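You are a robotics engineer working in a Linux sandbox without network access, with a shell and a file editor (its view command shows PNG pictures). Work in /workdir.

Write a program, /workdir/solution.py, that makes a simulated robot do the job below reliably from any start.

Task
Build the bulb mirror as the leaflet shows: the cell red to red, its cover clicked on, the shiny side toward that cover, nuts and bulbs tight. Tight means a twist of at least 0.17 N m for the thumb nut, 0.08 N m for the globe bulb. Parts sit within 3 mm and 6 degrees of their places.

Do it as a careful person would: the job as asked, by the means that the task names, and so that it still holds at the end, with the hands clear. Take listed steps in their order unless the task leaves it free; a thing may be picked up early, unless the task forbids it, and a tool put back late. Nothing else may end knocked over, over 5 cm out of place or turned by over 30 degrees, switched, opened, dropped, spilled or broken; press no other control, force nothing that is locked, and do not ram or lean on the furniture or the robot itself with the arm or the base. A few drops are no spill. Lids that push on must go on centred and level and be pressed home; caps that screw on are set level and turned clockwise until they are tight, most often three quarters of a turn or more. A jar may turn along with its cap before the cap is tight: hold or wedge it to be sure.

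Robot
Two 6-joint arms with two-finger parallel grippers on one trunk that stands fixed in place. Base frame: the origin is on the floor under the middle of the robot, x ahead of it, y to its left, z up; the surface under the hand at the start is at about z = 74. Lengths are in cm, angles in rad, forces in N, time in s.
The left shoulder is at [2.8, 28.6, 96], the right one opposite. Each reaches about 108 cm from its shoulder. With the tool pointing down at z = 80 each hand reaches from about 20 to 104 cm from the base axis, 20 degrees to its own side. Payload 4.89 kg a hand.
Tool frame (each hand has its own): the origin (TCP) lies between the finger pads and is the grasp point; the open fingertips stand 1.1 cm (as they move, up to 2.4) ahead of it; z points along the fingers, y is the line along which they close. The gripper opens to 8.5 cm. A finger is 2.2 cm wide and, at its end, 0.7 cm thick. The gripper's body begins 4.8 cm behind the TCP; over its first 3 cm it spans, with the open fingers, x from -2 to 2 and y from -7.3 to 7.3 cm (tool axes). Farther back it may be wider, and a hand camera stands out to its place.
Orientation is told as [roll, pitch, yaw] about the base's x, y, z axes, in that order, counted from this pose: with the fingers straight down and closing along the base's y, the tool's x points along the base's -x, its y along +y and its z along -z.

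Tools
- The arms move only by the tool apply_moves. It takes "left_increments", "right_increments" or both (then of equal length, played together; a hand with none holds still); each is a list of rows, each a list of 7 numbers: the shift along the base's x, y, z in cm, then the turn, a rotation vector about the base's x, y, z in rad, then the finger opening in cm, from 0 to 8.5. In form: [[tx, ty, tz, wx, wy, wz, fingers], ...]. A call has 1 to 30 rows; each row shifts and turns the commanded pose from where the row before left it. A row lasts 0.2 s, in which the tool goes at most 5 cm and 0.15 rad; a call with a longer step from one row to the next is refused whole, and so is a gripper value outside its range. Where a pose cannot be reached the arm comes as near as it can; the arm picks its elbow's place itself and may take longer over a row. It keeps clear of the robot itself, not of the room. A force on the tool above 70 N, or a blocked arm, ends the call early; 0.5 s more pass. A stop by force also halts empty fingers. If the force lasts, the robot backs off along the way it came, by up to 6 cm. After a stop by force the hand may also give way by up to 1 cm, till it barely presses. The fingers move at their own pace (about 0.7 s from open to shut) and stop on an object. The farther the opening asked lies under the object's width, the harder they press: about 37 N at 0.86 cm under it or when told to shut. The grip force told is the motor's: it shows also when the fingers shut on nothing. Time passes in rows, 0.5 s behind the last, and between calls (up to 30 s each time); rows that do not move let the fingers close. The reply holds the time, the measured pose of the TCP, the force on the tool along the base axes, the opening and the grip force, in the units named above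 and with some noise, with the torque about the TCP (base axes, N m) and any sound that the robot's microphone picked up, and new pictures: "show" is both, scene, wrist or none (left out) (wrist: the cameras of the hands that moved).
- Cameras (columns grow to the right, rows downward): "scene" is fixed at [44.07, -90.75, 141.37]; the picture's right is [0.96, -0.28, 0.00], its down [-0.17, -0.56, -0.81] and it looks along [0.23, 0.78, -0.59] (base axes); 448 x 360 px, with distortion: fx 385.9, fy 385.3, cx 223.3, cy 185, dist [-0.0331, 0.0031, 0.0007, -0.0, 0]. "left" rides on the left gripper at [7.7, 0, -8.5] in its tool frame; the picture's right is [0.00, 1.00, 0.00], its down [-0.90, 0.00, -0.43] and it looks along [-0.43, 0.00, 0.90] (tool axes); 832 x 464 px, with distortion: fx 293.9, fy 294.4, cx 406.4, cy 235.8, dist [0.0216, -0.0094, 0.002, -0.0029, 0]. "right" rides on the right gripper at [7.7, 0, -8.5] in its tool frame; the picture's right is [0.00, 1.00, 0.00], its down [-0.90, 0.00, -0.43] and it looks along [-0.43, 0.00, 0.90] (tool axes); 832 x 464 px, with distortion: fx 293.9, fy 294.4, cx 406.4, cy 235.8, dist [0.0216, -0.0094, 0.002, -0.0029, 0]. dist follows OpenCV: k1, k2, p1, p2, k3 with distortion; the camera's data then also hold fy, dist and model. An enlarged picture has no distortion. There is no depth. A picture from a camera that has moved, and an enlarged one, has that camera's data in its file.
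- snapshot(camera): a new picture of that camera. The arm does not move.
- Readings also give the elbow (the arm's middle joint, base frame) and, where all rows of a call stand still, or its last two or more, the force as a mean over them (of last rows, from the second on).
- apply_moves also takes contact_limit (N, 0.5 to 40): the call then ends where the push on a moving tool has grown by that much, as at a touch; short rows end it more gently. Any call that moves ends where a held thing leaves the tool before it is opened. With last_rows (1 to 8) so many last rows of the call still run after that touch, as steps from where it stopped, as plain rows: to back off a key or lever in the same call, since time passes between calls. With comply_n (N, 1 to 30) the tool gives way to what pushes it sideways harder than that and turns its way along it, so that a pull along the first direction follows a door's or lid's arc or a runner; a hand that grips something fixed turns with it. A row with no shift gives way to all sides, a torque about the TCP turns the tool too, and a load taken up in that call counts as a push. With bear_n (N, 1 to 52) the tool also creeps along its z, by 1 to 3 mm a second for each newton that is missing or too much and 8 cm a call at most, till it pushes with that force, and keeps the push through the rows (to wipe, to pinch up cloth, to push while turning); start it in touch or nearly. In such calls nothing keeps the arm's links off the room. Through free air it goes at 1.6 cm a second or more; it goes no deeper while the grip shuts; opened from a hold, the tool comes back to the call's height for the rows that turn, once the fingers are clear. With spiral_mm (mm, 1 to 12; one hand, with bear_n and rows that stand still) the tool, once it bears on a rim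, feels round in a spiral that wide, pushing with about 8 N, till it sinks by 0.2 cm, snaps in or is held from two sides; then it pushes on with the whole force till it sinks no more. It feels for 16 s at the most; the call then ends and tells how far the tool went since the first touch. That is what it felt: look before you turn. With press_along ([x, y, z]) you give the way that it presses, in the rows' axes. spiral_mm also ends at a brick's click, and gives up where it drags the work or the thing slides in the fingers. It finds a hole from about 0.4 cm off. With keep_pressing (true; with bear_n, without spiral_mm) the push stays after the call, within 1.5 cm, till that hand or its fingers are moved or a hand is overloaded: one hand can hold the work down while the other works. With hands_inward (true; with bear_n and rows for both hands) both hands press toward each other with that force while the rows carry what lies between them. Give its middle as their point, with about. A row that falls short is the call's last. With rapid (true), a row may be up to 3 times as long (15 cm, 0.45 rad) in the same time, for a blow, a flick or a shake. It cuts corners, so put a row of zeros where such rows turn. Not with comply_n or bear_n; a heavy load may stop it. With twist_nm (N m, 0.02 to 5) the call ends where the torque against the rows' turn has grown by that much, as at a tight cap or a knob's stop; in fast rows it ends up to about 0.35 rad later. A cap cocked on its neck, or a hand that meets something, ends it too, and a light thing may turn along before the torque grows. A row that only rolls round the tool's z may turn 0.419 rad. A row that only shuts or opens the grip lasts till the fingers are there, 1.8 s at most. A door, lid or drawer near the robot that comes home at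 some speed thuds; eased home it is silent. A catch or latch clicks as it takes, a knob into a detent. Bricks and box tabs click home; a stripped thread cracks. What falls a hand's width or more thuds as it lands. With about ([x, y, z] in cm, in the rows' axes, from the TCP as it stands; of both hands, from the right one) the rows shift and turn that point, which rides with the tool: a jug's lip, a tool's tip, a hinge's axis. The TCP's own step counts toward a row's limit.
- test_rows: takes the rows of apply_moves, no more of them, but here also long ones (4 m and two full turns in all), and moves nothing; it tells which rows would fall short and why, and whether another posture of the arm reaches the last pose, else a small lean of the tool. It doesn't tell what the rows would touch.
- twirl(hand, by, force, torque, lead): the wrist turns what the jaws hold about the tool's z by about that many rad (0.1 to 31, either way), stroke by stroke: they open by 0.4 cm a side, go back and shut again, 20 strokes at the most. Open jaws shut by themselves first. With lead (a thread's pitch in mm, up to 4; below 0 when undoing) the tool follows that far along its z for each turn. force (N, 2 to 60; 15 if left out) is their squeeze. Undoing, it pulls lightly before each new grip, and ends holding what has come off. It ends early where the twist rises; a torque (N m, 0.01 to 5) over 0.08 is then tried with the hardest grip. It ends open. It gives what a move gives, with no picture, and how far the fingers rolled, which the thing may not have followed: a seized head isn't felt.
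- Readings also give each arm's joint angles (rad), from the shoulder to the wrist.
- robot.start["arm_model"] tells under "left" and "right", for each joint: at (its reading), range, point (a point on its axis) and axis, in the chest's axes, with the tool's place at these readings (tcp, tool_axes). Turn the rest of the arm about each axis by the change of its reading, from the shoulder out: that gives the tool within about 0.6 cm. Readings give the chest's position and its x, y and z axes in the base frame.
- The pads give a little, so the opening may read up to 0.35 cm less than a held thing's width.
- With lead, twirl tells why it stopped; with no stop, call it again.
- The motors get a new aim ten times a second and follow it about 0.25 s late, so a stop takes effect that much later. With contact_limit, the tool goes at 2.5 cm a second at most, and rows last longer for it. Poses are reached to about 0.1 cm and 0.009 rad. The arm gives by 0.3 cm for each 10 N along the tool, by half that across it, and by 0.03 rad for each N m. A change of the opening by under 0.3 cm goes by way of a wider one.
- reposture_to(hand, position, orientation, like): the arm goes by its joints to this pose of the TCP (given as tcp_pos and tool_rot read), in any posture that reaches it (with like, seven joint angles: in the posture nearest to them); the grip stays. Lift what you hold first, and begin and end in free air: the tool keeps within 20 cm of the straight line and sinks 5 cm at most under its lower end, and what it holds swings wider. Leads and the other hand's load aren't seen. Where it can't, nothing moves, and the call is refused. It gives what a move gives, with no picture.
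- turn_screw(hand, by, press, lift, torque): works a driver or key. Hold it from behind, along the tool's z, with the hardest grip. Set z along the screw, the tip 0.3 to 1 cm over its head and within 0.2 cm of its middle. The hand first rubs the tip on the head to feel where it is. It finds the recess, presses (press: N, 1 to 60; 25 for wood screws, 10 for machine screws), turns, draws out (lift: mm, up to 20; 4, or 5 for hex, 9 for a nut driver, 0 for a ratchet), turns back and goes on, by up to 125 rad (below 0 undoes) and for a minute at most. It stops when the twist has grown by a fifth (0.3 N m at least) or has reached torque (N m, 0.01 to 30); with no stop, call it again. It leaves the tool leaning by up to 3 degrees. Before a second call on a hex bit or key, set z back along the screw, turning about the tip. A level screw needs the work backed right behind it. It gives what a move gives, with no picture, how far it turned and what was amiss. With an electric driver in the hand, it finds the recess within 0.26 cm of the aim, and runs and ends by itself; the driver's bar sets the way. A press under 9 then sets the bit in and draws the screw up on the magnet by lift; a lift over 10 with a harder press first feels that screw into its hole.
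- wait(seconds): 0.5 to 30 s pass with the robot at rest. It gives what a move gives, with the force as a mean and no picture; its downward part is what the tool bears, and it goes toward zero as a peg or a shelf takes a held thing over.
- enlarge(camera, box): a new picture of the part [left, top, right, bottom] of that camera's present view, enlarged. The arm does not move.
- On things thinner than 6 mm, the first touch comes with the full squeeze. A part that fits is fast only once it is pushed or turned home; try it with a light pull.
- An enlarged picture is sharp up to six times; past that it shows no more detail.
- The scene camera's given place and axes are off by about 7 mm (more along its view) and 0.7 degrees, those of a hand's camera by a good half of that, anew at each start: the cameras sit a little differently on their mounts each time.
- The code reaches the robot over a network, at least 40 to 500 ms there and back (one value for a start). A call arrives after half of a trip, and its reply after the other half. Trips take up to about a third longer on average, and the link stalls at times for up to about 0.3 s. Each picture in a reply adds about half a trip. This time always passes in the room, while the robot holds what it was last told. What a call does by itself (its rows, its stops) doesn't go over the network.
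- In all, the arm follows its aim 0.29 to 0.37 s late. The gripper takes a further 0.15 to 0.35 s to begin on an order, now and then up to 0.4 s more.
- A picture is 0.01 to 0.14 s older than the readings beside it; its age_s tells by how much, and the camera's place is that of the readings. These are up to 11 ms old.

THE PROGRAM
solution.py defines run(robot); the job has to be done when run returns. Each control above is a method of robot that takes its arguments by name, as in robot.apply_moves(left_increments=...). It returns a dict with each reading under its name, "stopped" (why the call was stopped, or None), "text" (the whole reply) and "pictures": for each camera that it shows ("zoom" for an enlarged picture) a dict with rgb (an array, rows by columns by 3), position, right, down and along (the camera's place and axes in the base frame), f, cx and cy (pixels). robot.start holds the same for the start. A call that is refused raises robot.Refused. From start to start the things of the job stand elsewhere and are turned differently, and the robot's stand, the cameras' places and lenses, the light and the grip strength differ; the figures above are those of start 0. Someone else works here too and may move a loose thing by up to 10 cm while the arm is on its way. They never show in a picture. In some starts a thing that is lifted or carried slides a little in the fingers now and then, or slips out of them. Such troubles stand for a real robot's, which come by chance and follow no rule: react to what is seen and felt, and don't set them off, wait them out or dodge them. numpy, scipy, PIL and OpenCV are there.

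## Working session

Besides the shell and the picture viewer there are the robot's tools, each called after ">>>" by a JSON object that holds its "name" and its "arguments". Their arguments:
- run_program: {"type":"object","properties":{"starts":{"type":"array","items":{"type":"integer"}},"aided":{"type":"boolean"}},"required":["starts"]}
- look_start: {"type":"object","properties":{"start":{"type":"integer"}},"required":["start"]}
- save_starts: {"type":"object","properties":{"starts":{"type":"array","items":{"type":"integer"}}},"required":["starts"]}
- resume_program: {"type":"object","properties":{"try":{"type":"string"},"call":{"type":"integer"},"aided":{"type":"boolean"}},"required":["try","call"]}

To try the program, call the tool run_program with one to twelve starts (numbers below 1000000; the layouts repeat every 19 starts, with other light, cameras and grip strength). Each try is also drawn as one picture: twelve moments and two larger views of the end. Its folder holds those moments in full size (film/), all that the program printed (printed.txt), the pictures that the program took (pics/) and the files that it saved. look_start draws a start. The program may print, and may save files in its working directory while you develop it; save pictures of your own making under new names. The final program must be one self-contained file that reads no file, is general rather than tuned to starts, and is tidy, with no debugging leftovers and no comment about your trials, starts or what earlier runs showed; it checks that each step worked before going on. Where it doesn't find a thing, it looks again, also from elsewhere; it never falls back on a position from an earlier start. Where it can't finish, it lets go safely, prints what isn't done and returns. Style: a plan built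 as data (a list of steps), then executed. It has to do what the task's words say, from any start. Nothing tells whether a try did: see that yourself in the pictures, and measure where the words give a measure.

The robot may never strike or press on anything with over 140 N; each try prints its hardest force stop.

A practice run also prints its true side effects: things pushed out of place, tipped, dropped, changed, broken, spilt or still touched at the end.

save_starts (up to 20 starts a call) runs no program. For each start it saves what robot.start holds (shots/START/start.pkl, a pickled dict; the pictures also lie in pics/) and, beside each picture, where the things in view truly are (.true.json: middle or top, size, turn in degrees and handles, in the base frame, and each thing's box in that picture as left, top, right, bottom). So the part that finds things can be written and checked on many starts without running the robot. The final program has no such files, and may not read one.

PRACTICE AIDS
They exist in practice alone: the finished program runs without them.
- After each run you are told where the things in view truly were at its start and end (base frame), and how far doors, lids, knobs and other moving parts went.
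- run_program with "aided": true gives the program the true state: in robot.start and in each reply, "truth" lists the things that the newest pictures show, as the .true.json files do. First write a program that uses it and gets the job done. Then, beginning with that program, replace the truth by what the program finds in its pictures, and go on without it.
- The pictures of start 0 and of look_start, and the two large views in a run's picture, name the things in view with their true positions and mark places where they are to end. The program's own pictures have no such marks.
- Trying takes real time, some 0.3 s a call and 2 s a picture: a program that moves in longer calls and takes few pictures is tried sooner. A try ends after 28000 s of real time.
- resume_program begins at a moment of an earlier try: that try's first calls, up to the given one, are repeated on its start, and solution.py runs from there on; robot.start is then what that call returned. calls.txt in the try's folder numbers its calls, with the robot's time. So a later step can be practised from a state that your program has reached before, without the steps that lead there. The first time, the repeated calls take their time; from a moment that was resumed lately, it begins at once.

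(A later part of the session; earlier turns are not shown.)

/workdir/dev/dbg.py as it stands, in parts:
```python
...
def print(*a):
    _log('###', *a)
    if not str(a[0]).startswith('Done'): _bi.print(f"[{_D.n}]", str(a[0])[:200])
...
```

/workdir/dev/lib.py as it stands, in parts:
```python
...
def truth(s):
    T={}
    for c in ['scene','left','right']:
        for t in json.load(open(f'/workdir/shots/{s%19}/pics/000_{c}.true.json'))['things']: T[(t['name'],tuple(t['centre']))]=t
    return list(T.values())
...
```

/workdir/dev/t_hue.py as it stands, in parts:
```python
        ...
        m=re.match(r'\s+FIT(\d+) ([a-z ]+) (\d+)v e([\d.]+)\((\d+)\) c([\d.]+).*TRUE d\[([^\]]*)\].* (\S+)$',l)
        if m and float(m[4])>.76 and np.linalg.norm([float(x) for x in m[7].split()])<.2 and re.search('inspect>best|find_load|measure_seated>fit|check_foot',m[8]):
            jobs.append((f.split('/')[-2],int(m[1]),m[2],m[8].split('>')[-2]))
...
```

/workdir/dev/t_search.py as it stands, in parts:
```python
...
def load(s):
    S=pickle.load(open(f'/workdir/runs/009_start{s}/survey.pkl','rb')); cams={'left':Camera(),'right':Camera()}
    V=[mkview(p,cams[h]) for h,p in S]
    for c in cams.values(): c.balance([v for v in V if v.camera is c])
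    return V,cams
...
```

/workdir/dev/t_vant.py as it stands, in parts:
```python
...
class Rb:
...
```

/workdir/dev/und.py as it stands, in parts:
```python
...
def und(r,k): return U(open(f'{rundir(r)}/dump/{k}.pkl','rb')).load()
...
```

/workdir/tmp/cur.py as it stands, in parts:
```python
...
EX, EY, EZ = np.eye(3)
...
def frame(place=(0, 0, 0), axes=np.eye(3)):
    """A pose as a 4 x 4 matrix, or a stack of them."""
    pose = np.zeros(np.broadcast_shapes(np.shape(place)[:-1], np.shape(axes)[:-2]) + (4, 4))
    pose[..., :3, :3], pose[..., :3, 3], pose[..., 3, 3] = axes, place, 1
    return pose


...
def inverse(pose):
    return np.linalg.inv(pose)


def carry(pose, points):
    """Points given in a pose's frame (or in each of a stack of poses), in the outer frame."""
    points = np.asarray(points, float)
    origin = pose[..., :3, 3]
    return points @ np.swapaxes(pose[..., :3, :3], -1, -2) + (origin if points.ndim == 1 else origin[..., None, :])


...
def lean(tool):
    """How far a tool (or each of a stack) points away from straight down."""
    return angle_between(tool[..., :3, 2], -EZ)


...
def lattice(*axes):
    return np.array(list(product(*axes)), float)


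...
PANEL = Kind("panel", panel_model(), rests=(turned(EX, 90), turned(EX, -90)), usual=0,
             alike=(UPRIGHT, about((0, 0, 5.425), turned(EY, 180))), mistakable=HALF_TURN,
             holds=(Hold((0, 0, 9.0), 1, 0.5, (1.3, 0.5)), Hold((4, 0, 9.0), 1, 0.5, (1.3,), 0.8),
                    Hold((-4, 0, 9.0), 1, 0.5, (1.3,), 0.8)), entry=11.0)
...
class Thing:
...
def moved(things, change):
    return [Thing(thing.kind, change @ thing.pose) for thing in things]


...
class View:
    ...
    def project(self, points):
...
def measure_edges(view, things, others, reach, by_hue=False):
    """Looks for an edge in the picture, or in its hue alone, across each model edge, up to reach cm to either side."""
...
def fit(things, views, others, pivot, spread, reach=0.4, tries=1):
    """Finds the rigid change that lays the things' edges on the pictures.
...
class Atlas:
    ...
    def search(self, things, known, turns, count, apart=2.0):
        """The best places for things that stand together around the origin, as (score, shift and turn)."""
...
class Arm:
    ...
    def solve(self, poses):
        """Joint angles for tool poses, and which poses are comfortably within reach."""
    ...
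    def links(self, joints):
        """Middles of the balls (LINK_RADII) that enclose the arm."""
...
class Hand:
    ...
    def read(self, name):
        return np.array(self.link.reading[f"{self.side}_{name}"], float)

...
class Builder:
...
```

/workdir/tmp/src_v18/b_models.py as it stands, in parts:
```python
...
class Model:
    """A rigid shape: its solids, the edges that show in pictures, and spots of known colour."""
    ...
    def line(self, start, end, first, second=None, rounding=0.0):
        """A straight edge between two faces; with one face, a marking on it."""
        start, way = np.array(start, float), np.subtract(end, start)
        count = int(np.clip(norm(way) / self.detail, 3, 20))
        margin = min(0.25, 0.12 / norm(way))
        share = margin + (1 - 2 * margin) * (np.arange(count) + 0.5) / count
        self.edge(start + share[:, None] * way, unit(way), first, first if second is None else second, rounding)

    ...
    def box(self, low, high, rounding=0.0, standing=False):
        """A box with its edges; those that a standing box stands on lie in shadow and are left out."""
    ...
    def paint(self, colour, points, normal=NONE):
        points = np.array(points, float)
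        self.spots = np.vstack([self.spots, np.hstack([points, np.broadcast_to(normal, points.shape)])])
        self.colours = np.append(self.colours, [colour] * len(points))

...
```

View /workdir/tmp/a.png

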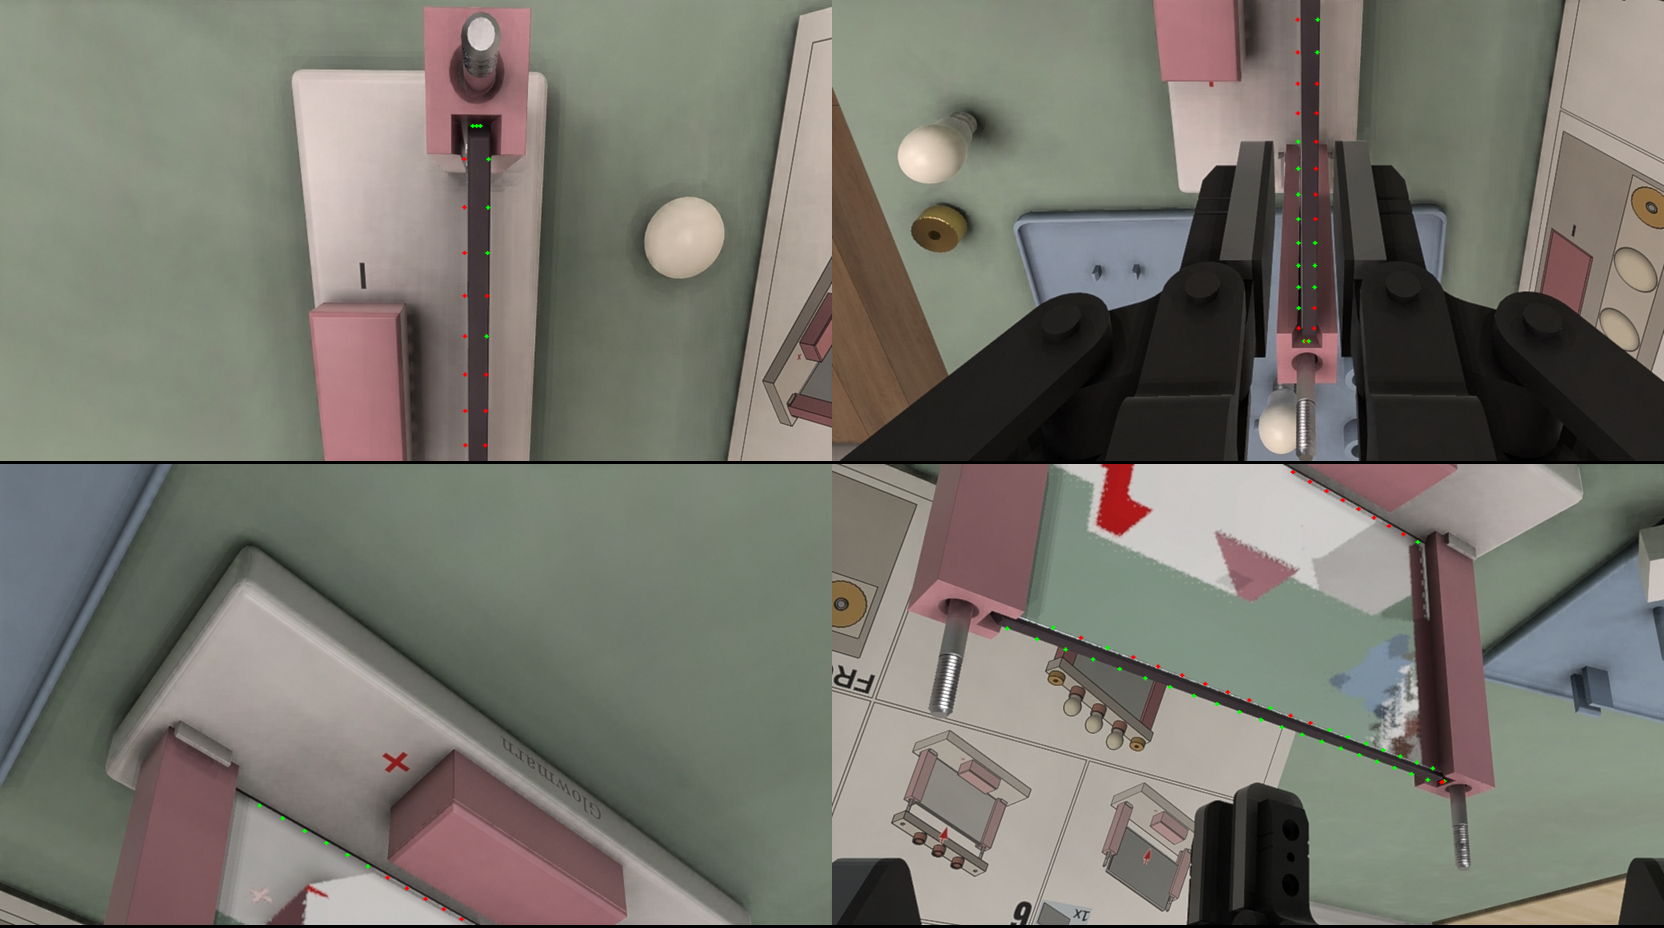

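```bash
cd /workdir/dev && export OMP_NUM_THREADS=1 OPENBLAS_NUM_THREADS=1 && cat > t_rim.py <<'E'
from und import *
import re
ims=[]
for f in sorted(glob.glob('/workdir/runs/01[78]_*/log.txt')):
    for l in open(f):
        m=re.match(r'\s+FIT(\d+) panel (\d+)v e([\d.]+).* (\S+)$',l)
        if m and 'find_load' in m[4] and float(m[3])>.8:
            d=und(f.split('/')[-2],int(m[1])); P=d['result'].change@d['things'][0].pose
            for v in d['views']:
                eye=carry(inverse(P),v.eye)
                if eye[1]<-8:
                    xs=np.arange(-10,10,.025); zs=np.arange(11.6,-.7,-.025)
                    G=np.stack([*np.meshgrid(xs,zs)],-1); pts=np.stack([G[...,0],np.full(G.shape[:2],-.25),G[...,1]],-1)
                    px=v.project(carry(P,pts.reshape(-1,3))).reshape(*G.shape).astype(np.float32)
                    im=cv2.remap(v.rgb[...,::-1].copy(),px,None,cv2.INTER_CUBIC)
                    for x in (-9.15,-8.88,8.88,9.15): im[::12,int((x+10)/.025)]=(0,0,255)
                    for z in (0,.26,10.6,10.85): im[int((11.6-z)/.025),::12]=(0,0,255)
                    if (im.sum(2)>0).mean()>.4: ims.append(im); print(f,m[1],eye)
ims=ims[:6]
while len(ims)%2: ims.append(ims[0]*0)
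cv2.imwrite('/workdir/tmp/a.png',np.vstack([np.hstack(ims[i:i+2]) for i in range(0,len(ims),2)]))
E
python t_rim.py
```

```text
/workdir/runs/017_start26/log.txt 82 [ 25.71 -25.13  20.38]
/workdir/runs/018_start30/log.txt 81 [ 22.53 -28.04  19.72]
/workdir/runs/018_start31/log.txt 84 [-22.65 -27.52  19.14]
/workdir/runs/018_start33/log.txt 86 [ 22.24 -28.47  20.39]
/workdir/runs/018_start35/log.txt 81 [-24.72 -27.09  20.11]
/workdir/runs/018_start37/log.txt 80 [ 27.48 -23.42  19.9 ]
```

View /workdir/tmp/a.png

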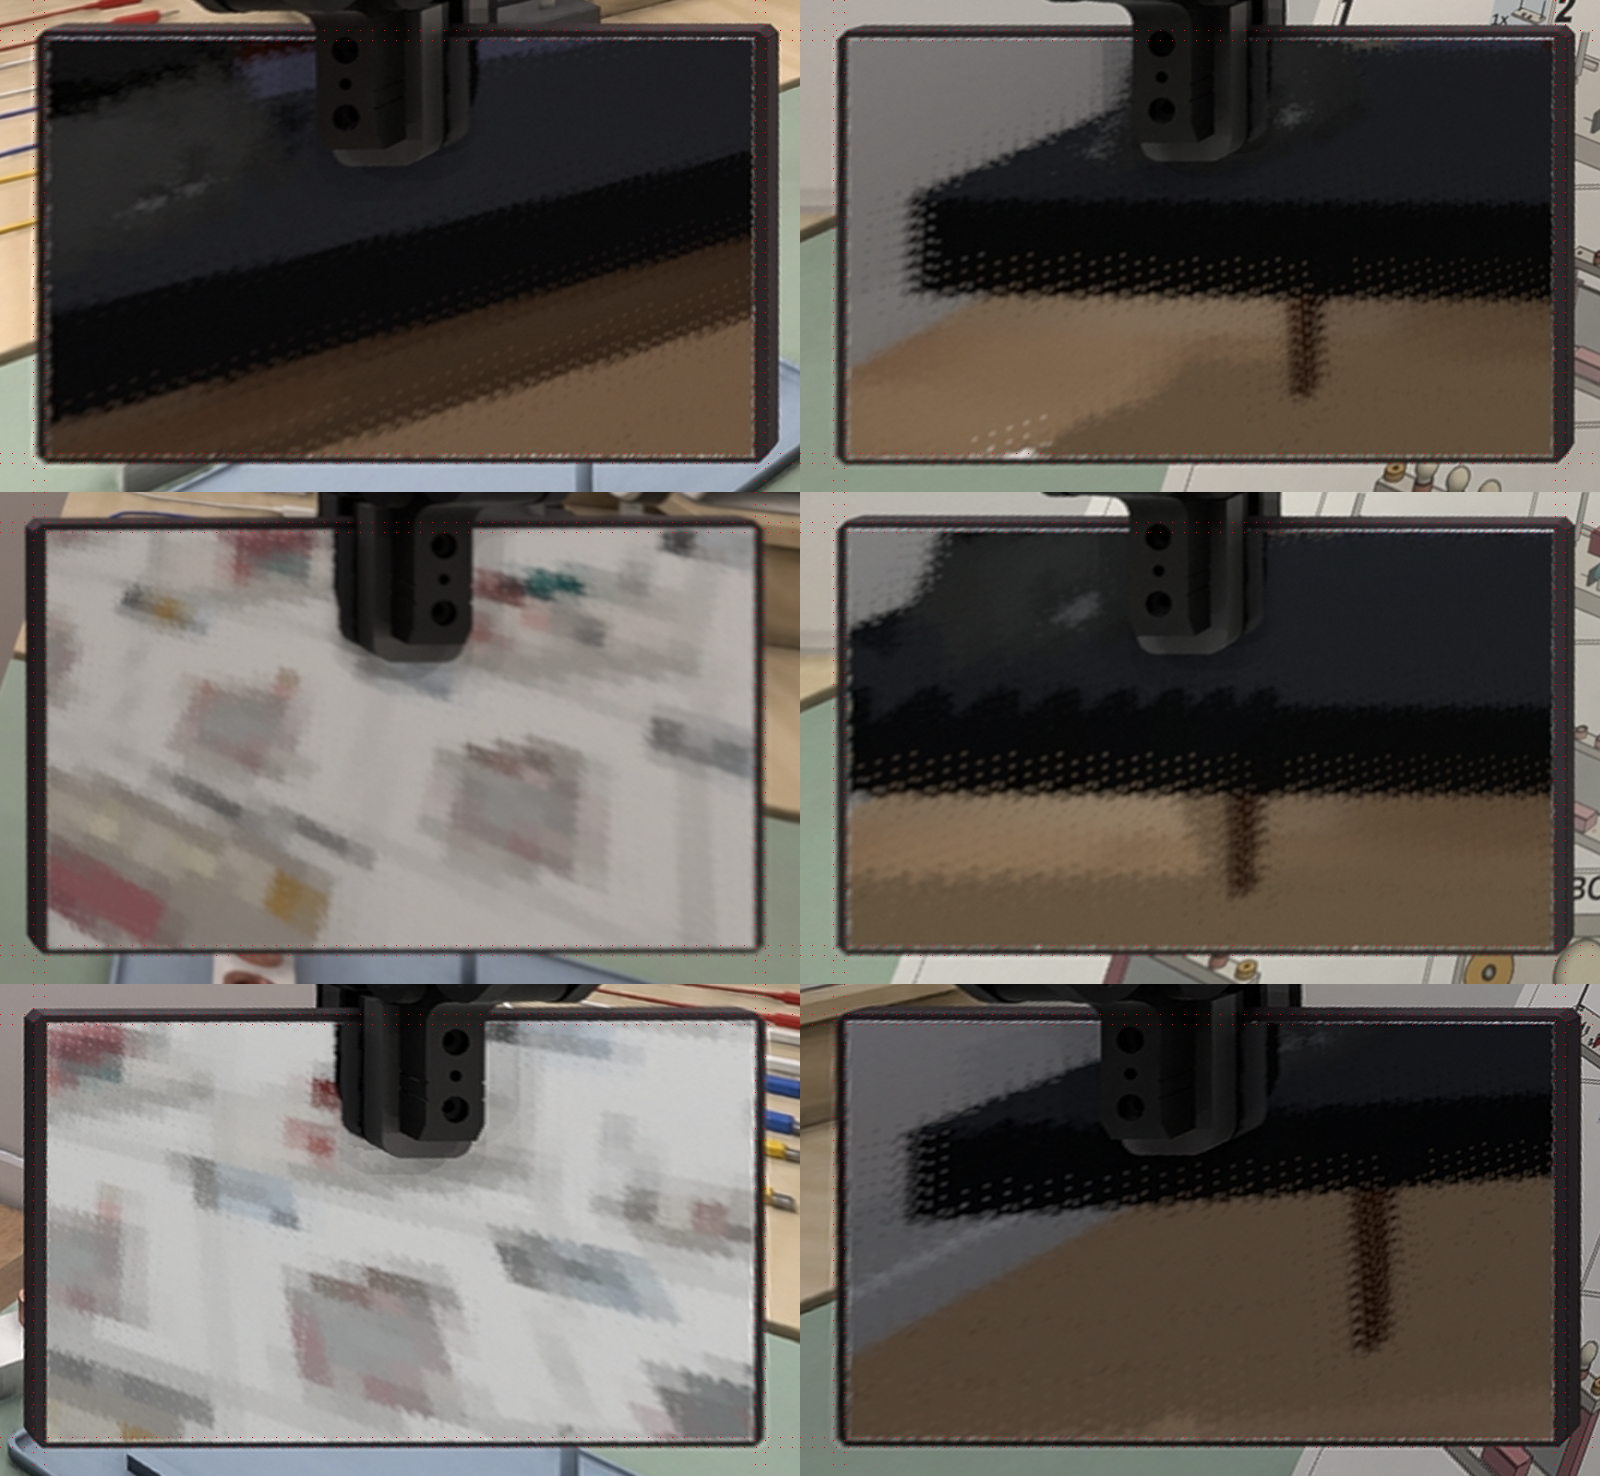

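```bash
cd /workdir/dev && export OMP_NUM_THREADS=1 OPENBLAS_NUM_THREADS=1 && sed -n '/def box/,/def rod/p' ../src/b_models.py; python - <<'E'
from lib import *
print([t for t in truth(0) if 'panel' in t['name']])
E
cat > t_rim2.py <<'E'
from und import *
import re,dataclasses
cv2.setNumThreads(1)
D=[]
for f in sorted(glob.glob('/workdir/runs/01[78]_*/log.txt')):
    for l in open(f):
        m=re.match(r'\s+FIT(\d+) panel (\d+)v e([\d.]+)\(\d+\) c([\d.]+).* (\S+)$',l)
        if m and re.search('find_load|measure_seated',m[5]) and float(m[3])>.6 and float(m[4])>.4:
            d=und(f.split('/')[-2],int(m[1])); d['seated']='seated' in m[5]
            d['P']=d['things'][0].pose if d['seated'] else d['result'].change@d['things'][0].pose
            if d['seated']: d['P'][2,3]=76.2
            D.append(d)
def mk(w,t,h,r,rim,rz,y):
    model = Model()
    model.box([-w, -t, 0], [w, t, h], r)
    mirror = [[-w+rim, -y, rz], [w-rim, -y, rz], [w-rim, -y, h-rz], [-w+rim, -y, h-rz]]
    for k in range(4):
        model.line(mirror[k - 1], mirror[k], -EY)
    face = lattice((-7, -2.5, 2.5, 7), [0], (4, 6.5, 9))
    model.paint("dark", face + 0.25 * EY, EY)
    model.paint("shiny", face - 0.25 * EY, -EY)
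    return dataclasses.replace(PANEL,model=model)
def ev(p):
    K=mk(*p); es=[];zs=[];ms=[]
    for d in D:
        T=Thing(K,d['P']); r=fit([T],d['views'],d['others'],frame(T.middle),np.array([.1,.1,.1,.01,.01,.01]),.12,1); es.append(r.edges)
        if d['seated']: zs.append((r.change@d['P'])[2,3]-76.2)
        E=[measure_edges(v,moved([T],r.change),d['others'],.1) for v in d['views']]
        ms.append(np.mean(np.concatenate([np.minimum(np.abs(e.miss[e.found]),.1) for e in E])))
    print(p,f'e {np.mean(es):.3f} min {np.min(es):.2f} miss {np.mean(ms):.4f} z {np.mean(zs):.2f}+-{np.std(zs):.2f}',flush=True); return np.mean(ms)
p=[9.15,.25,10.85,.02,.27,.26,.25]; best=ev(p)
for p0 in ([9.2,.25,10.85,.15,.25,.2,.25],[9.2,.25,10.9,.2,.25,.2,.25],[9.2,.25,10.8,.15,.3,.15,.25]):
    e=ev(p0)
    if e<best: best,p=e,p0
for it in range(2):
  for k in range(7):
    for s in (.04,-.04):
        q=list(p); q[k]=round(q[k]+s,2)
        if q[3]<0 or q[3]>=q[1]: continue
        e=ev(q)
        if e<best: best,p=e,q; break
print('BEST',p,best)
E
timeout 560 python t_rim2.py | tail -40
```

```text
    def box(self, low, high, rounding=0.0, standing=False):
        """A box with its edges; those that a standing box stands on lie in shadow and are left out."""
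        self.solid(low, high, BOX, rounding)
        middle, half = np.add(low, high) / 2, np.abs(np.subtract(high, low)) / 2 - rounding
        for along, a, b in product(range(3), (-1, 1), (-1, 1)):
            first, second, way = a * np.eye(3)[along - 2], b * np.eye(3)[along - 1], half * np.eye(3)[along]
            if not (standing and (first + second)[2] < 0):
                point = middle + half * (first + second)
                self.line(point - way, point + way, first, second, rounding)

    def rod(self, x, y, bottom, top, radius, rims=(), rounding=0.0):
[{'name': 'mirror panel', 'centre': [77.3, 22.0, 79.9], 'size': [18.3, 0.5, 10.9], 'yaw': -94.0, 'tilt': 0, 'foot_top_z': [74.5, 85.4], 'box': [680, 308, 847, 376]}]
[9.15, 0.25, 10.85, 0.02, 0.27, 0.26, 0.25] e 0.848 min 0.59 miss 0.0232 z 0.06+-0.05
[9.2, 0.25, 10.85, 0.15, 0.25, 0.2, 0.25] e 0.933 min 0.86 miss 0.0139 z 0.06+-0.04
[9.2, 0.25, 10.9, 0.2, 0.25, 0.2, 0.25] e 0.931 min 0.85 miss 0.0159 z 0.03+-0.04
[9.2, 0.25, 10.8, 0.15, 0.3, 0.15, 0.25] e 0.941 min 0.86 miss 0.0169 z 0.09+-0.05
[9.24, 0.25, 10.85, 0.15, 0.25, 0.2, 0.25] e 0.910 min 0.81 miss 0.0160 z 0.06+-0.03
[9.16, 0.25, 10.85, 0.15, 0.25, 0.2, 0.25] e 0.933 min 0.87 miss 0.0144 z 0.07+-0.04
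[9.2, 0.29, 10.85, 0.15, 0.25, 0.2, 0.25] e 0.882 min 0.79 miss 0.0206 z 0.06+-0.04
[9.2, 0.21, 10.85, 0.15, 0.25, 0.2, 0.25] e 0.930 min 0.85 miss 0.0213 z 0.06+-0.05
[9.2, 0.25, 10.89, 0.15, 0.25, 0.2, 0.25] e 0.935 min 0.87 miss 0.0132 z 0.03+-0.04
[9.2, 0.25, 10.89, 0.19, 0.25, 0.2, 0.25] e 0.930 min 0.85 miss 0.0155 z 0.04+-0.04
[9.2, 0.25, 10.89, 0.11, 0.25, 0.2, 0.25] e 0.930 min 0.84 miss 0.0146 z 0.02+-0.03
[9.2, 0.25, 10.89, 0.15, 0.29, 0.2, 0.25] e 0.938 min 0.87 miss 0.0123 z 0.03+-0.03
[9.2, 0.25, 10.89, 0.15, 0.29, 0.24, 0.25] e 0.931 min 0.78 miss 0.0134 z 0.04+-0.03
[9.2, 0.25, 10.89, 0.15, 0.29, 0.16, 0.25] e 0.931 min 0.87 miss 0.0153 z 0.00+-0.05
[9.2, 0.25, 10.89, 0.15, 0.29, 0.2, 0.29] e 0.936 min 0.87 miss 0.0144 z 0.04+-0.03
[9.2, 0.25, 10.89, 0.15, 0.29, 0.2, 0.21] e 0.930 min 0.81 miss 0.0137 z 0.01+-0.04
[9.24, 0.25, 10.89, 0.15, 0.29, 0.2, 0.25] e 0.930 min 0.85 miss 0.0138 z 0.02+-0.03
[9.16, 0.25, 10.89, 0.15, 0.29, 0.2, 0.25] e 0.931 min 0.87 miss 0.0115 z 0.03+-0.04
[9.16, 0.29, 10.89, 0.15, 0.29, 0.2, 0.25] e 0.869 min 0.79 miss 0.0197 z 0.01+-0.05
[9.16, 0.21, 10.89, 0.15, 0.29, 0.2, 0.25] e 0.918 min 0.85 miss 0.0203 z 0.03+-0.06
[9.16, 0.25, 10.93, 0.15, 0.29, 0.2, 0.25] e 0.928 min 0.87 miss 0.0123 z 0.00+-0.06
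[9.16, 0.25, 10.85, 0.15, 0.29, 0.2, 0.25] e 0.934 min 0.87 miss 0.0136 z 0.07+-0.04
[9.16, 0.25, 10.89, 0.19, 0.29, 0.2, 0.25] e 0.928 min 0.84 miss 0.0165 z 0.04+-0.04
[9.16, 0.25, 10.89, 0.11, 0.29, 0.2, 0.25] e 0.931 min 0.88 miss 0.0118 z 0.02+-0.04
[9.16, 0.25, 10.89, 0.15, 0.33, 0.2, 0.25] e 0.932 min 0.87 miss 0.0112 z 0.03+-0.04
[9.16, 0.25, 10.89, 0.15, 0.33, 0.24, 0.25] e 0.929 min 0.82 miss 0.0127 z 0.04+-0.04
[9.16, 0.25, 10.89, 0.15, 0.33, 0.16, 0.25] e 0.933 min 0.87 miss 0.0140 z 0.01+-0.05
[9.16, 0.25, 10.89, 0.15, 0.33, 0.2, 0.29] e 0.934 min 0.87 miss 0.0135 z 0.05+-0.03
[9.16, 0.25, 10.89, 0.15, 0.33, 0.2, 0.21] e 0.921 min 0.78 miss 0.0127 z 0.02+-0.05
BEST [9.16, 0.25, 10.89, 0.15, 0.33, 0.2, 0.25] 0.011207165075115648
```

```bash
cd /workdir/dev && export OMP_NUM_THREADS=1 OPENBLAS_NUM_THREADS=1 && cat t_vant.py | head -30; ls ../runs/018_start44 ../runs/018_start44/pics | head -30; python - <<'E'
from und import *
import json
st=pickle.load(open('/workdir/shots/6/start.pkl','rb'))
print(st['arm_model']['left']['range'])
for k in (77,67):
    d=und('018_start44',k); v=d['views'][-1]; print(v.file, v.told[:3,3])
for f in sorted(glob.glob('/workdir/runs/018_start44/pics/1[46][68]*.json')): print(f, open(f).read()[:600])
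E
```

```text
from t_bulb import *
class Rb:
    Refused=Exception
    start=pickle.load(open('/workdir/shots/3/start.pkl','rb'))
def builder(R,k,poses,widths):
    d=und(R,k); b=Builder(Rb); S=b.scene; S.low,S.high=d['low'],d['high']; T=d['things']; i=[t.kind for t in T].index(FOOT)
    S.furniture=T[:i]; rest=T[i:]; S.built=[t for t in rest if t.kind is FOOT or any(s.kind is t.kind and offset(t.kind,t.pose,T[i].pose@s.seat)[0]<.3 for s in PLAN)]; S.loose=[t for t in rest if t not in S.built]
    for h,p,w in zip(b.hands,poses,widths):
        b.link.reading[h.side+'_tcp_pos']=p[:3,3]; b.link.reading[h.side+'_tool_rot']=Rotation.from_matrix(p[:3,:3]@DOWN).as_euler('xyz'); b.link.reading[h.side+'_grip_width']=w; h.aim=p
    return b,d['part']
if __name__=='__main__':
    b,part=builder(R,111,[l.told@inverse(MOUNT0),r.told@inverse(MOUNT0)],[2.76,8.5]); hand,w=b.hands
    part.pose=frame(hand.aim[:3,3]+[-.2,.2,-4.4]); hand.load=part; hand.held=inverse(hand.aim)@part.pose; step=PLAN[8]
    def travel(h,p): print('go',p[:3,3],lean(p))
    b.travel=travel; way=b.way
    def way2(h,p):
        o=way(h,p); v=h.view_from(p); print('way',p[:3,3],o is not None,len(visible_edges(v,[part],b.scene.solids([part]))[0]),np.degrees(angle_between(v.eye-part.middle,EZ)).round()); return o
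    b.way=way2; kn=cur.knowledge; L=[]
    def k2(view,things,others,spread):
        o=kn(view,things,others,spread); L.append((view.eye,things[0].kind.name,o,len(visible_edges(view,things,others)[0]))); return o
    cur.knowledge=k2
    b.vantage(w,np.vstack([part.skin(),b.scene.around(step)]),[([part],LOOSE),(b.scene.built,FOOT_SLID)],A[:1],sweep=shifted(hand.aim,np.linspace(0,-3.2,3)[:,None]*EZ))
    P=[x for x in L if x[1]=='bulb']; F=[x for x in L if x[1]=='foot']; ld=lambda m:np.linalg.slogdet(np.eye(6)+m)[1]
    for p,f in list(zip(P,F))[1:]: print(p[0],p[3],f[3],round(ld(P[0][2]+p[2])-ld(P[0][2]),1),round(ld(F[0][2]+f[2])-ld(F[0][2]),1))
../runs/018_start44:
calls.txt
dump
film
film.png
log.txt
pics
printed.txt
solution.py

../runs/018_start44/pics:
000_left.json
000_left.png
000_right.json
000_right.png
000_scene.json
000_scene.png
002_left.json
002_left.png
005_right.json
005_right.png
007_left.json
007_left.png
010_right.json
010_right.png
012_right.json
012_right.png
015_left.json
015_left.png
017_right.json
[[-2.96706, 2.96706], [-1.65806, 1.95477], [0.0, 0.0], [0.03491, 2.86234], [-1.15192, 4.76475], [-2.96706, 2.96706], [-3.05433, 3.05433]]
/workdir/runs/018_start44/dump/v166.png [34.5  40.73 90.48]
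/workdir/runs/018_start44/dump/v148.png [29.95 46.61 94.47]
```

```bash
cd /workdir/dev && export OMP_NUM_THREADS=1 OPENBLAS_NUM_THREADS=1 && python - <<'E'
from t_vant import *
Rb.start=pickle.load(open('/workdir/shots/6/start.pkl','rb'))
b=Builder(Rb); h=b.hands[0]; print(h.arm.limits.T)
for k in (77,67,72,83):
    d=und('018_start44',k); v=d['views'][-1]
    # zoom views: pose of the camera is the same, axes may be turned
    j=json.load(open(glob.glob('/workdir/runs/018_start44/pics/%03d_*.json'%int(v.file.split('/v')[-1][:-4]))[0])) if glob.glob('/workdir/runs/018_start44/pics/%03d_*.json'%int(v.file.split('/v')[-1][:-4])) else None
    tool=v.told@inverse(h.mount); q,ok=h.arm.solve(tool[None]); print(k,tool[:3,3],lean(tool),q,ok); print(h.arm.links(q)[0][[4,7,12,16,18,20,22]])
E
grep -h -E " e[0-9.]+/0\.0[3-9]| e[0-9.]+/0\.[1-9]| e(0\.[89]|[1-9])" ../runs/01[5-8]*/log.txt | grep -v STOP | grep -v "screw\|run_down\|tighten" | cut -c1-170 | head -30
```

```text
[[-2.97 -1.66  0.03 -1.15 -2.97 -3.05]
 [ 2.97  1.95  2.86  4.76  2.97  3.05]]
77 [45.55 40.01 87.77] 0.596462647078673 [[-0.46 -0.05  2.77  3.27  1.32 -0.49]] [ True]
[[ 10.22  28.81 138.43]
 [  4.86  39.55 138.43]
 [ 12.32  44.38 118.52]
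 [ 18.65  47.53 102.59]
 [ 24.31  36.17 102.59]
 [ 32.06  39.98 107.62]
 [ 37.12  40.   100.17]]
67 [40.44 42.81 92.15] 0.629689584803838 [[-0.92 -0.68  2.77  2.31  0.97 -1.2 ]] [ True]
[[  0.88  12.54 129.14]
 [ -8.69  19.78 129.14]
 [  1.9   35.43 118.27]
 [ 11.    47.47 109.57]
 [ 21.12  39.81 109.57]
 [ 27.13  47.57 111.54]
 [ 32.12  45.78 104.26]]
72 [45.81 37.4  87.65] 0.6275026623455117 [[0.01 0.1  2.62 3.22 1.97 0.6 ]] [ True]
[[ 10.22  28.25 138.25]
 [ 10.39  40.25 138.25]
 [ 19.27  41.13 118.36]
 [ 26.36  41.03 102.44]
 [ 26.19  28.34 102.44]
 [ 35.06  28.3  107.08]
 [ 39.09  31.71  99.8 ]]
83 [46.51 37.21 87.69] 0.6264578164150416 [[0.02 0.12 2.6  3.22 1.97 0.61]] [ True]
[[ 10.64  28.22 138.2 ]
 [ 10.85  40.22 138.2 ]
 [ 19.88  41.07 118.37]
 [ 27.08  40.94 102.51]
 [ 26.86  28.25 102.5 ]
 [ 35.73  28.17 107.13]
 [ 39.77  31.56  99.84]]
  FIT4 leaflet 8v e0.85(48) c0.91 moved 0.38/0.3 at [102.02  -9.27  82.99] yaw -89.6 tilt 30.0 TRUE d[-5.62 -0.03  4.31] yaw -90.0 tilt 0 first_look>refine>fit
  FIT7 cover 8v e0.80(231) c1.00 moved 0.36/0.9 at [ 67.21 -42.97  75.81] yaw -116.8 tilt 2.7 TRUE d[ 0.19  0.07 -0.11] yaw 64.0 tilt 0 first_look>refine>fit
  FIT8 panel 8v e0.86(201) c0.94 moved 0.19/2.4 at [77.37 21.88 80.04] yaw -94.4 tilt 1.2 TRUE d[-0.17  0.22 -0.14] yaw -94.0 tilt 0 first_look>refine>fit
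  FIT10 post 8v e0.80(208) c1.00 moved 0.18/1.4 at [70.46 29.38 79.68] yaw 175.7 tilt 0.3 TRUE d[-0.06  0.22  0.32] yaw 176.0 tilt 0 first_look>refine>fit
  FIT11 light bar 8v e0.92(284) c0.86 moved 0.16/0.4 at [73.87 38.33 75.95] yaw 6.9 tilt 16.6 TRUE d[-0.07  0.07  0.05] yaw 7.0 tilt 18 first_look>refine>fit
  FIT12 cell 8v e0.84(124) c0.87 moved 0.30/1.0 at [ 61.79 -29.95  75.37] yaw 90.4 tilt 92.0 TRUE d[ 0.11 -0.05  0.03] yaw -90.0 tilt 11 first_look>refine>fit
  FIT16 nut 8v e0.87(103) c0.88 moved 0.38/2.4 at [ 53.54 -39.44  74.77] yaw 0.5 tilt 6.3 TRUE d[ 0.16 -0.06 -0.17] yaw -7.0 tilt 0 first_look>refine>fit
  FIT17 nut 8v e0.86(85) c0.99 moved 0.29/1.7 at [ 83.42 -23.78  74.59] yaw 0.3 tilt 3.5 TRUE d[0.08 0.08 0.01] yaw -27.0 tilt 0 first_look>refine>fit
  FIT18 cell 1v e0.96(79) c0.72 moved 0.12/1.4 at [ 61.77 -29.88  75.46] yaw 91.1 tilt 90.8 TRUE d[ 0.13 -0.12 -0.06] yaw -90.0 tilt 11 inspect>best_reading>fit
  FIT19 cell 9v e0.90(204) c0.85 moved 0.06/0.1 at [ 61.74 -29.92  75.42] yaw 91.2 tilt 90.8 TRUE d[ 0.16 -0.08 -0.02] yaw -90.0 tilt 11 inspect>refine>fit
  FIT22 cell 2v e0.94(93) c0.80 moved 0.09/0.3 at [75.9  -7.54 92.8 ] yaw 4.3 tilt 90.0 TRUE d[ 0.    0.04 -0.  ] yaw -82.0 tilt 10 insert>measure_load>fit
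  FIT23 foot 3v e0.98(258) c0.89 moved 0.03/0.1 at [78.17 -7.15 82.17] yaw -81.7 tilt 0.1 TRUE d[0.03 0.05 0.03] yaw -81.0 tilt 0 check_foot>follow_foot>fit
  FIT24 foot 2v e0.98(245) c0.74 moved 0.10/0.3 at [78.25 -7.11 82.16] yaw -82.1 tilt 0.1 TRUE d[0.05 0.11 0.04] yaw -82.0 tilt 0 measure_seated>follow_foot>fit
  FIT25 cell 2v e0.96(88) c0.89 moved 0.06/0.3 at [75.88 -7.39 77.35] yaw -81.8 tilt 89.9 TRUE d[ 0.02 -0.01 -0.05] yaw -82.0 tilt 10 measure_seated>fit
  FIT29 cover 2v e0.80(324) c0.99 moved 0.18/3.5 at [ 67.36 -42.86  75.79] yaw -116.1 tilt 1.8 TRUE d[ 0.04 -0.04 -0.09] yaw 64.0 tilt 0 take_hold>refine>fit
  FIT30 cover 2v e0.88(246) c0.95 moved 0.22/1.7 at [75.83 -7.61 93.34] yaw -82.3 tilt 1.9 TRUE d[ 0.07  0.11 -0.04] yaw 98.0 tilt 2 insert>measure_load>fit
  FIT31 foot 4v e0.97(379) c0.93 moved 0.05/0.1 at [78.23 -7.1  82.19] yaw -82.0 tilt 0.0 TRUE d[0.07 0.1  0.01] yaw -82.0 tilt 0 check_foot>follow_foot>fit
  FIT32 foot 4v e0.99(217) c0.80 moved 0.04/0.1 at [78.2  -7.12 82.17] yaw -81.9 tilt 0.1 TRUE d[0.1  0.02 0.03] yaw -82.0 tilt 0 measure_seated>follow_foot>fit
  FIT34 post 1v e0.96(77) c0.98 moved 0.14/2.2 at [69.32 15.53 80.  ] yaw 175.3 tilt 0.1 TRUE d[ 0.08  0.07 -0.  ] yaw 176.0 tilt 0 inspect>best_reading>fit
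  FIT35 post 9v e0.84(282) c0.96 moved 0.02/1.1 at [69.34 15.54 80.02] yaw 176.3 tilt 0.5 TRUE d[ 0.06  0.06 -0.02] yaw 176.0 tilt 0 inspect>refine>fit
  FIT37 post 2v e0.98(222) c0.99 moved 0.09/1.2 at [69.33 15.63 80.04] yaw 175.2 tilt 0.1 TRUE d[ 0.07 -0.03 -0.04] yaw 176.0 tilt 0 take_hold>refine>fit
  FIT38 post 2v e0.94(251) c0.98 moved 0.09/0.3 at [ 81.5  -16.63  97.53] yaw 97.9 tilt 0.4 TRUE d[-0.1   0.13  0.07] yaw 98.0 tilt 0 insert>measure_load>fit
  FIT39 foot 4v e0.88(484) c0.98 moved 0.10/0.2 at [78.29 -7.14 82.11] yaw -81.9 tilt 0.2 TRUE d[0.01 0.04 0.09] yaw -82.0 tilt 0 check_foot>follow_foot>fit
  FIT40 foot 3v e0.93(471) c0.99 moved 0.04/0.2 at [78.29 -7.11 82.11] yaw -81.8 tilt 0.1 TRUE d[-0.09  0.01  0.09] yaw -82.0 tilt 0 measure_seated>follow_foot>fit
  FIT41 post 3v e0.97(271) c0.99 moved 0.06/0.6 at [ 81.67 -16.54  81.59] yaw 97.6 tilt 0.1 TRUE d[-0.07  0.14  0.11] yaw 98.0 tilt 0 measure_seated>fit
  FIT44 post 2v e0.96(270) c0.96 moved 0.37/0.3 at [70.35 29.6  80.01] yaw 175.5 tilt 0.3 TRUE d[ 0.05  0.   -0.01] yaw 176.0 tilt 0 take_hold>refine>fit
  FIT45 post 2v e0.89(178) c0.94 moved 0.14/0.8 at [78.78  3.02 97.7 ] yaw -81.5 tilt 0.7 TRUE d[ 0.02  0.08 -0.1 ] yaw -82.0 tilt 1 insert>measure_load>fit
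  FIT46 foot 4v e0.88(518) c0.99 moved 0.12/0.3 at [78.16 -7.12 82.15] yaw -82.1 tilt 0.1 TRUE d[0.04 0.02 0.05] yaw -82.0 tilt 0 check_foot>follow_foot>fit
  FIT47 foot 3v e0.93(572) c0.99 moved 0.01/0.1 at [78.15 -7.1  82.15] yaw -82.0 tilt 0.0 TRUE d[0.05 0.   0.05] yaw -82.0 tilt 0 measure_seated>follow_foot>fit
  FIT48 post 3v e0.98(222) c0.98 moved 0.14/0.2 at [78.73  2.88 81.69] yaw -82.2 tilt 0.0 TRUE d[0.07 0.02 0.01] yaw -82.0 tilt 0 measure_seated>fit
```

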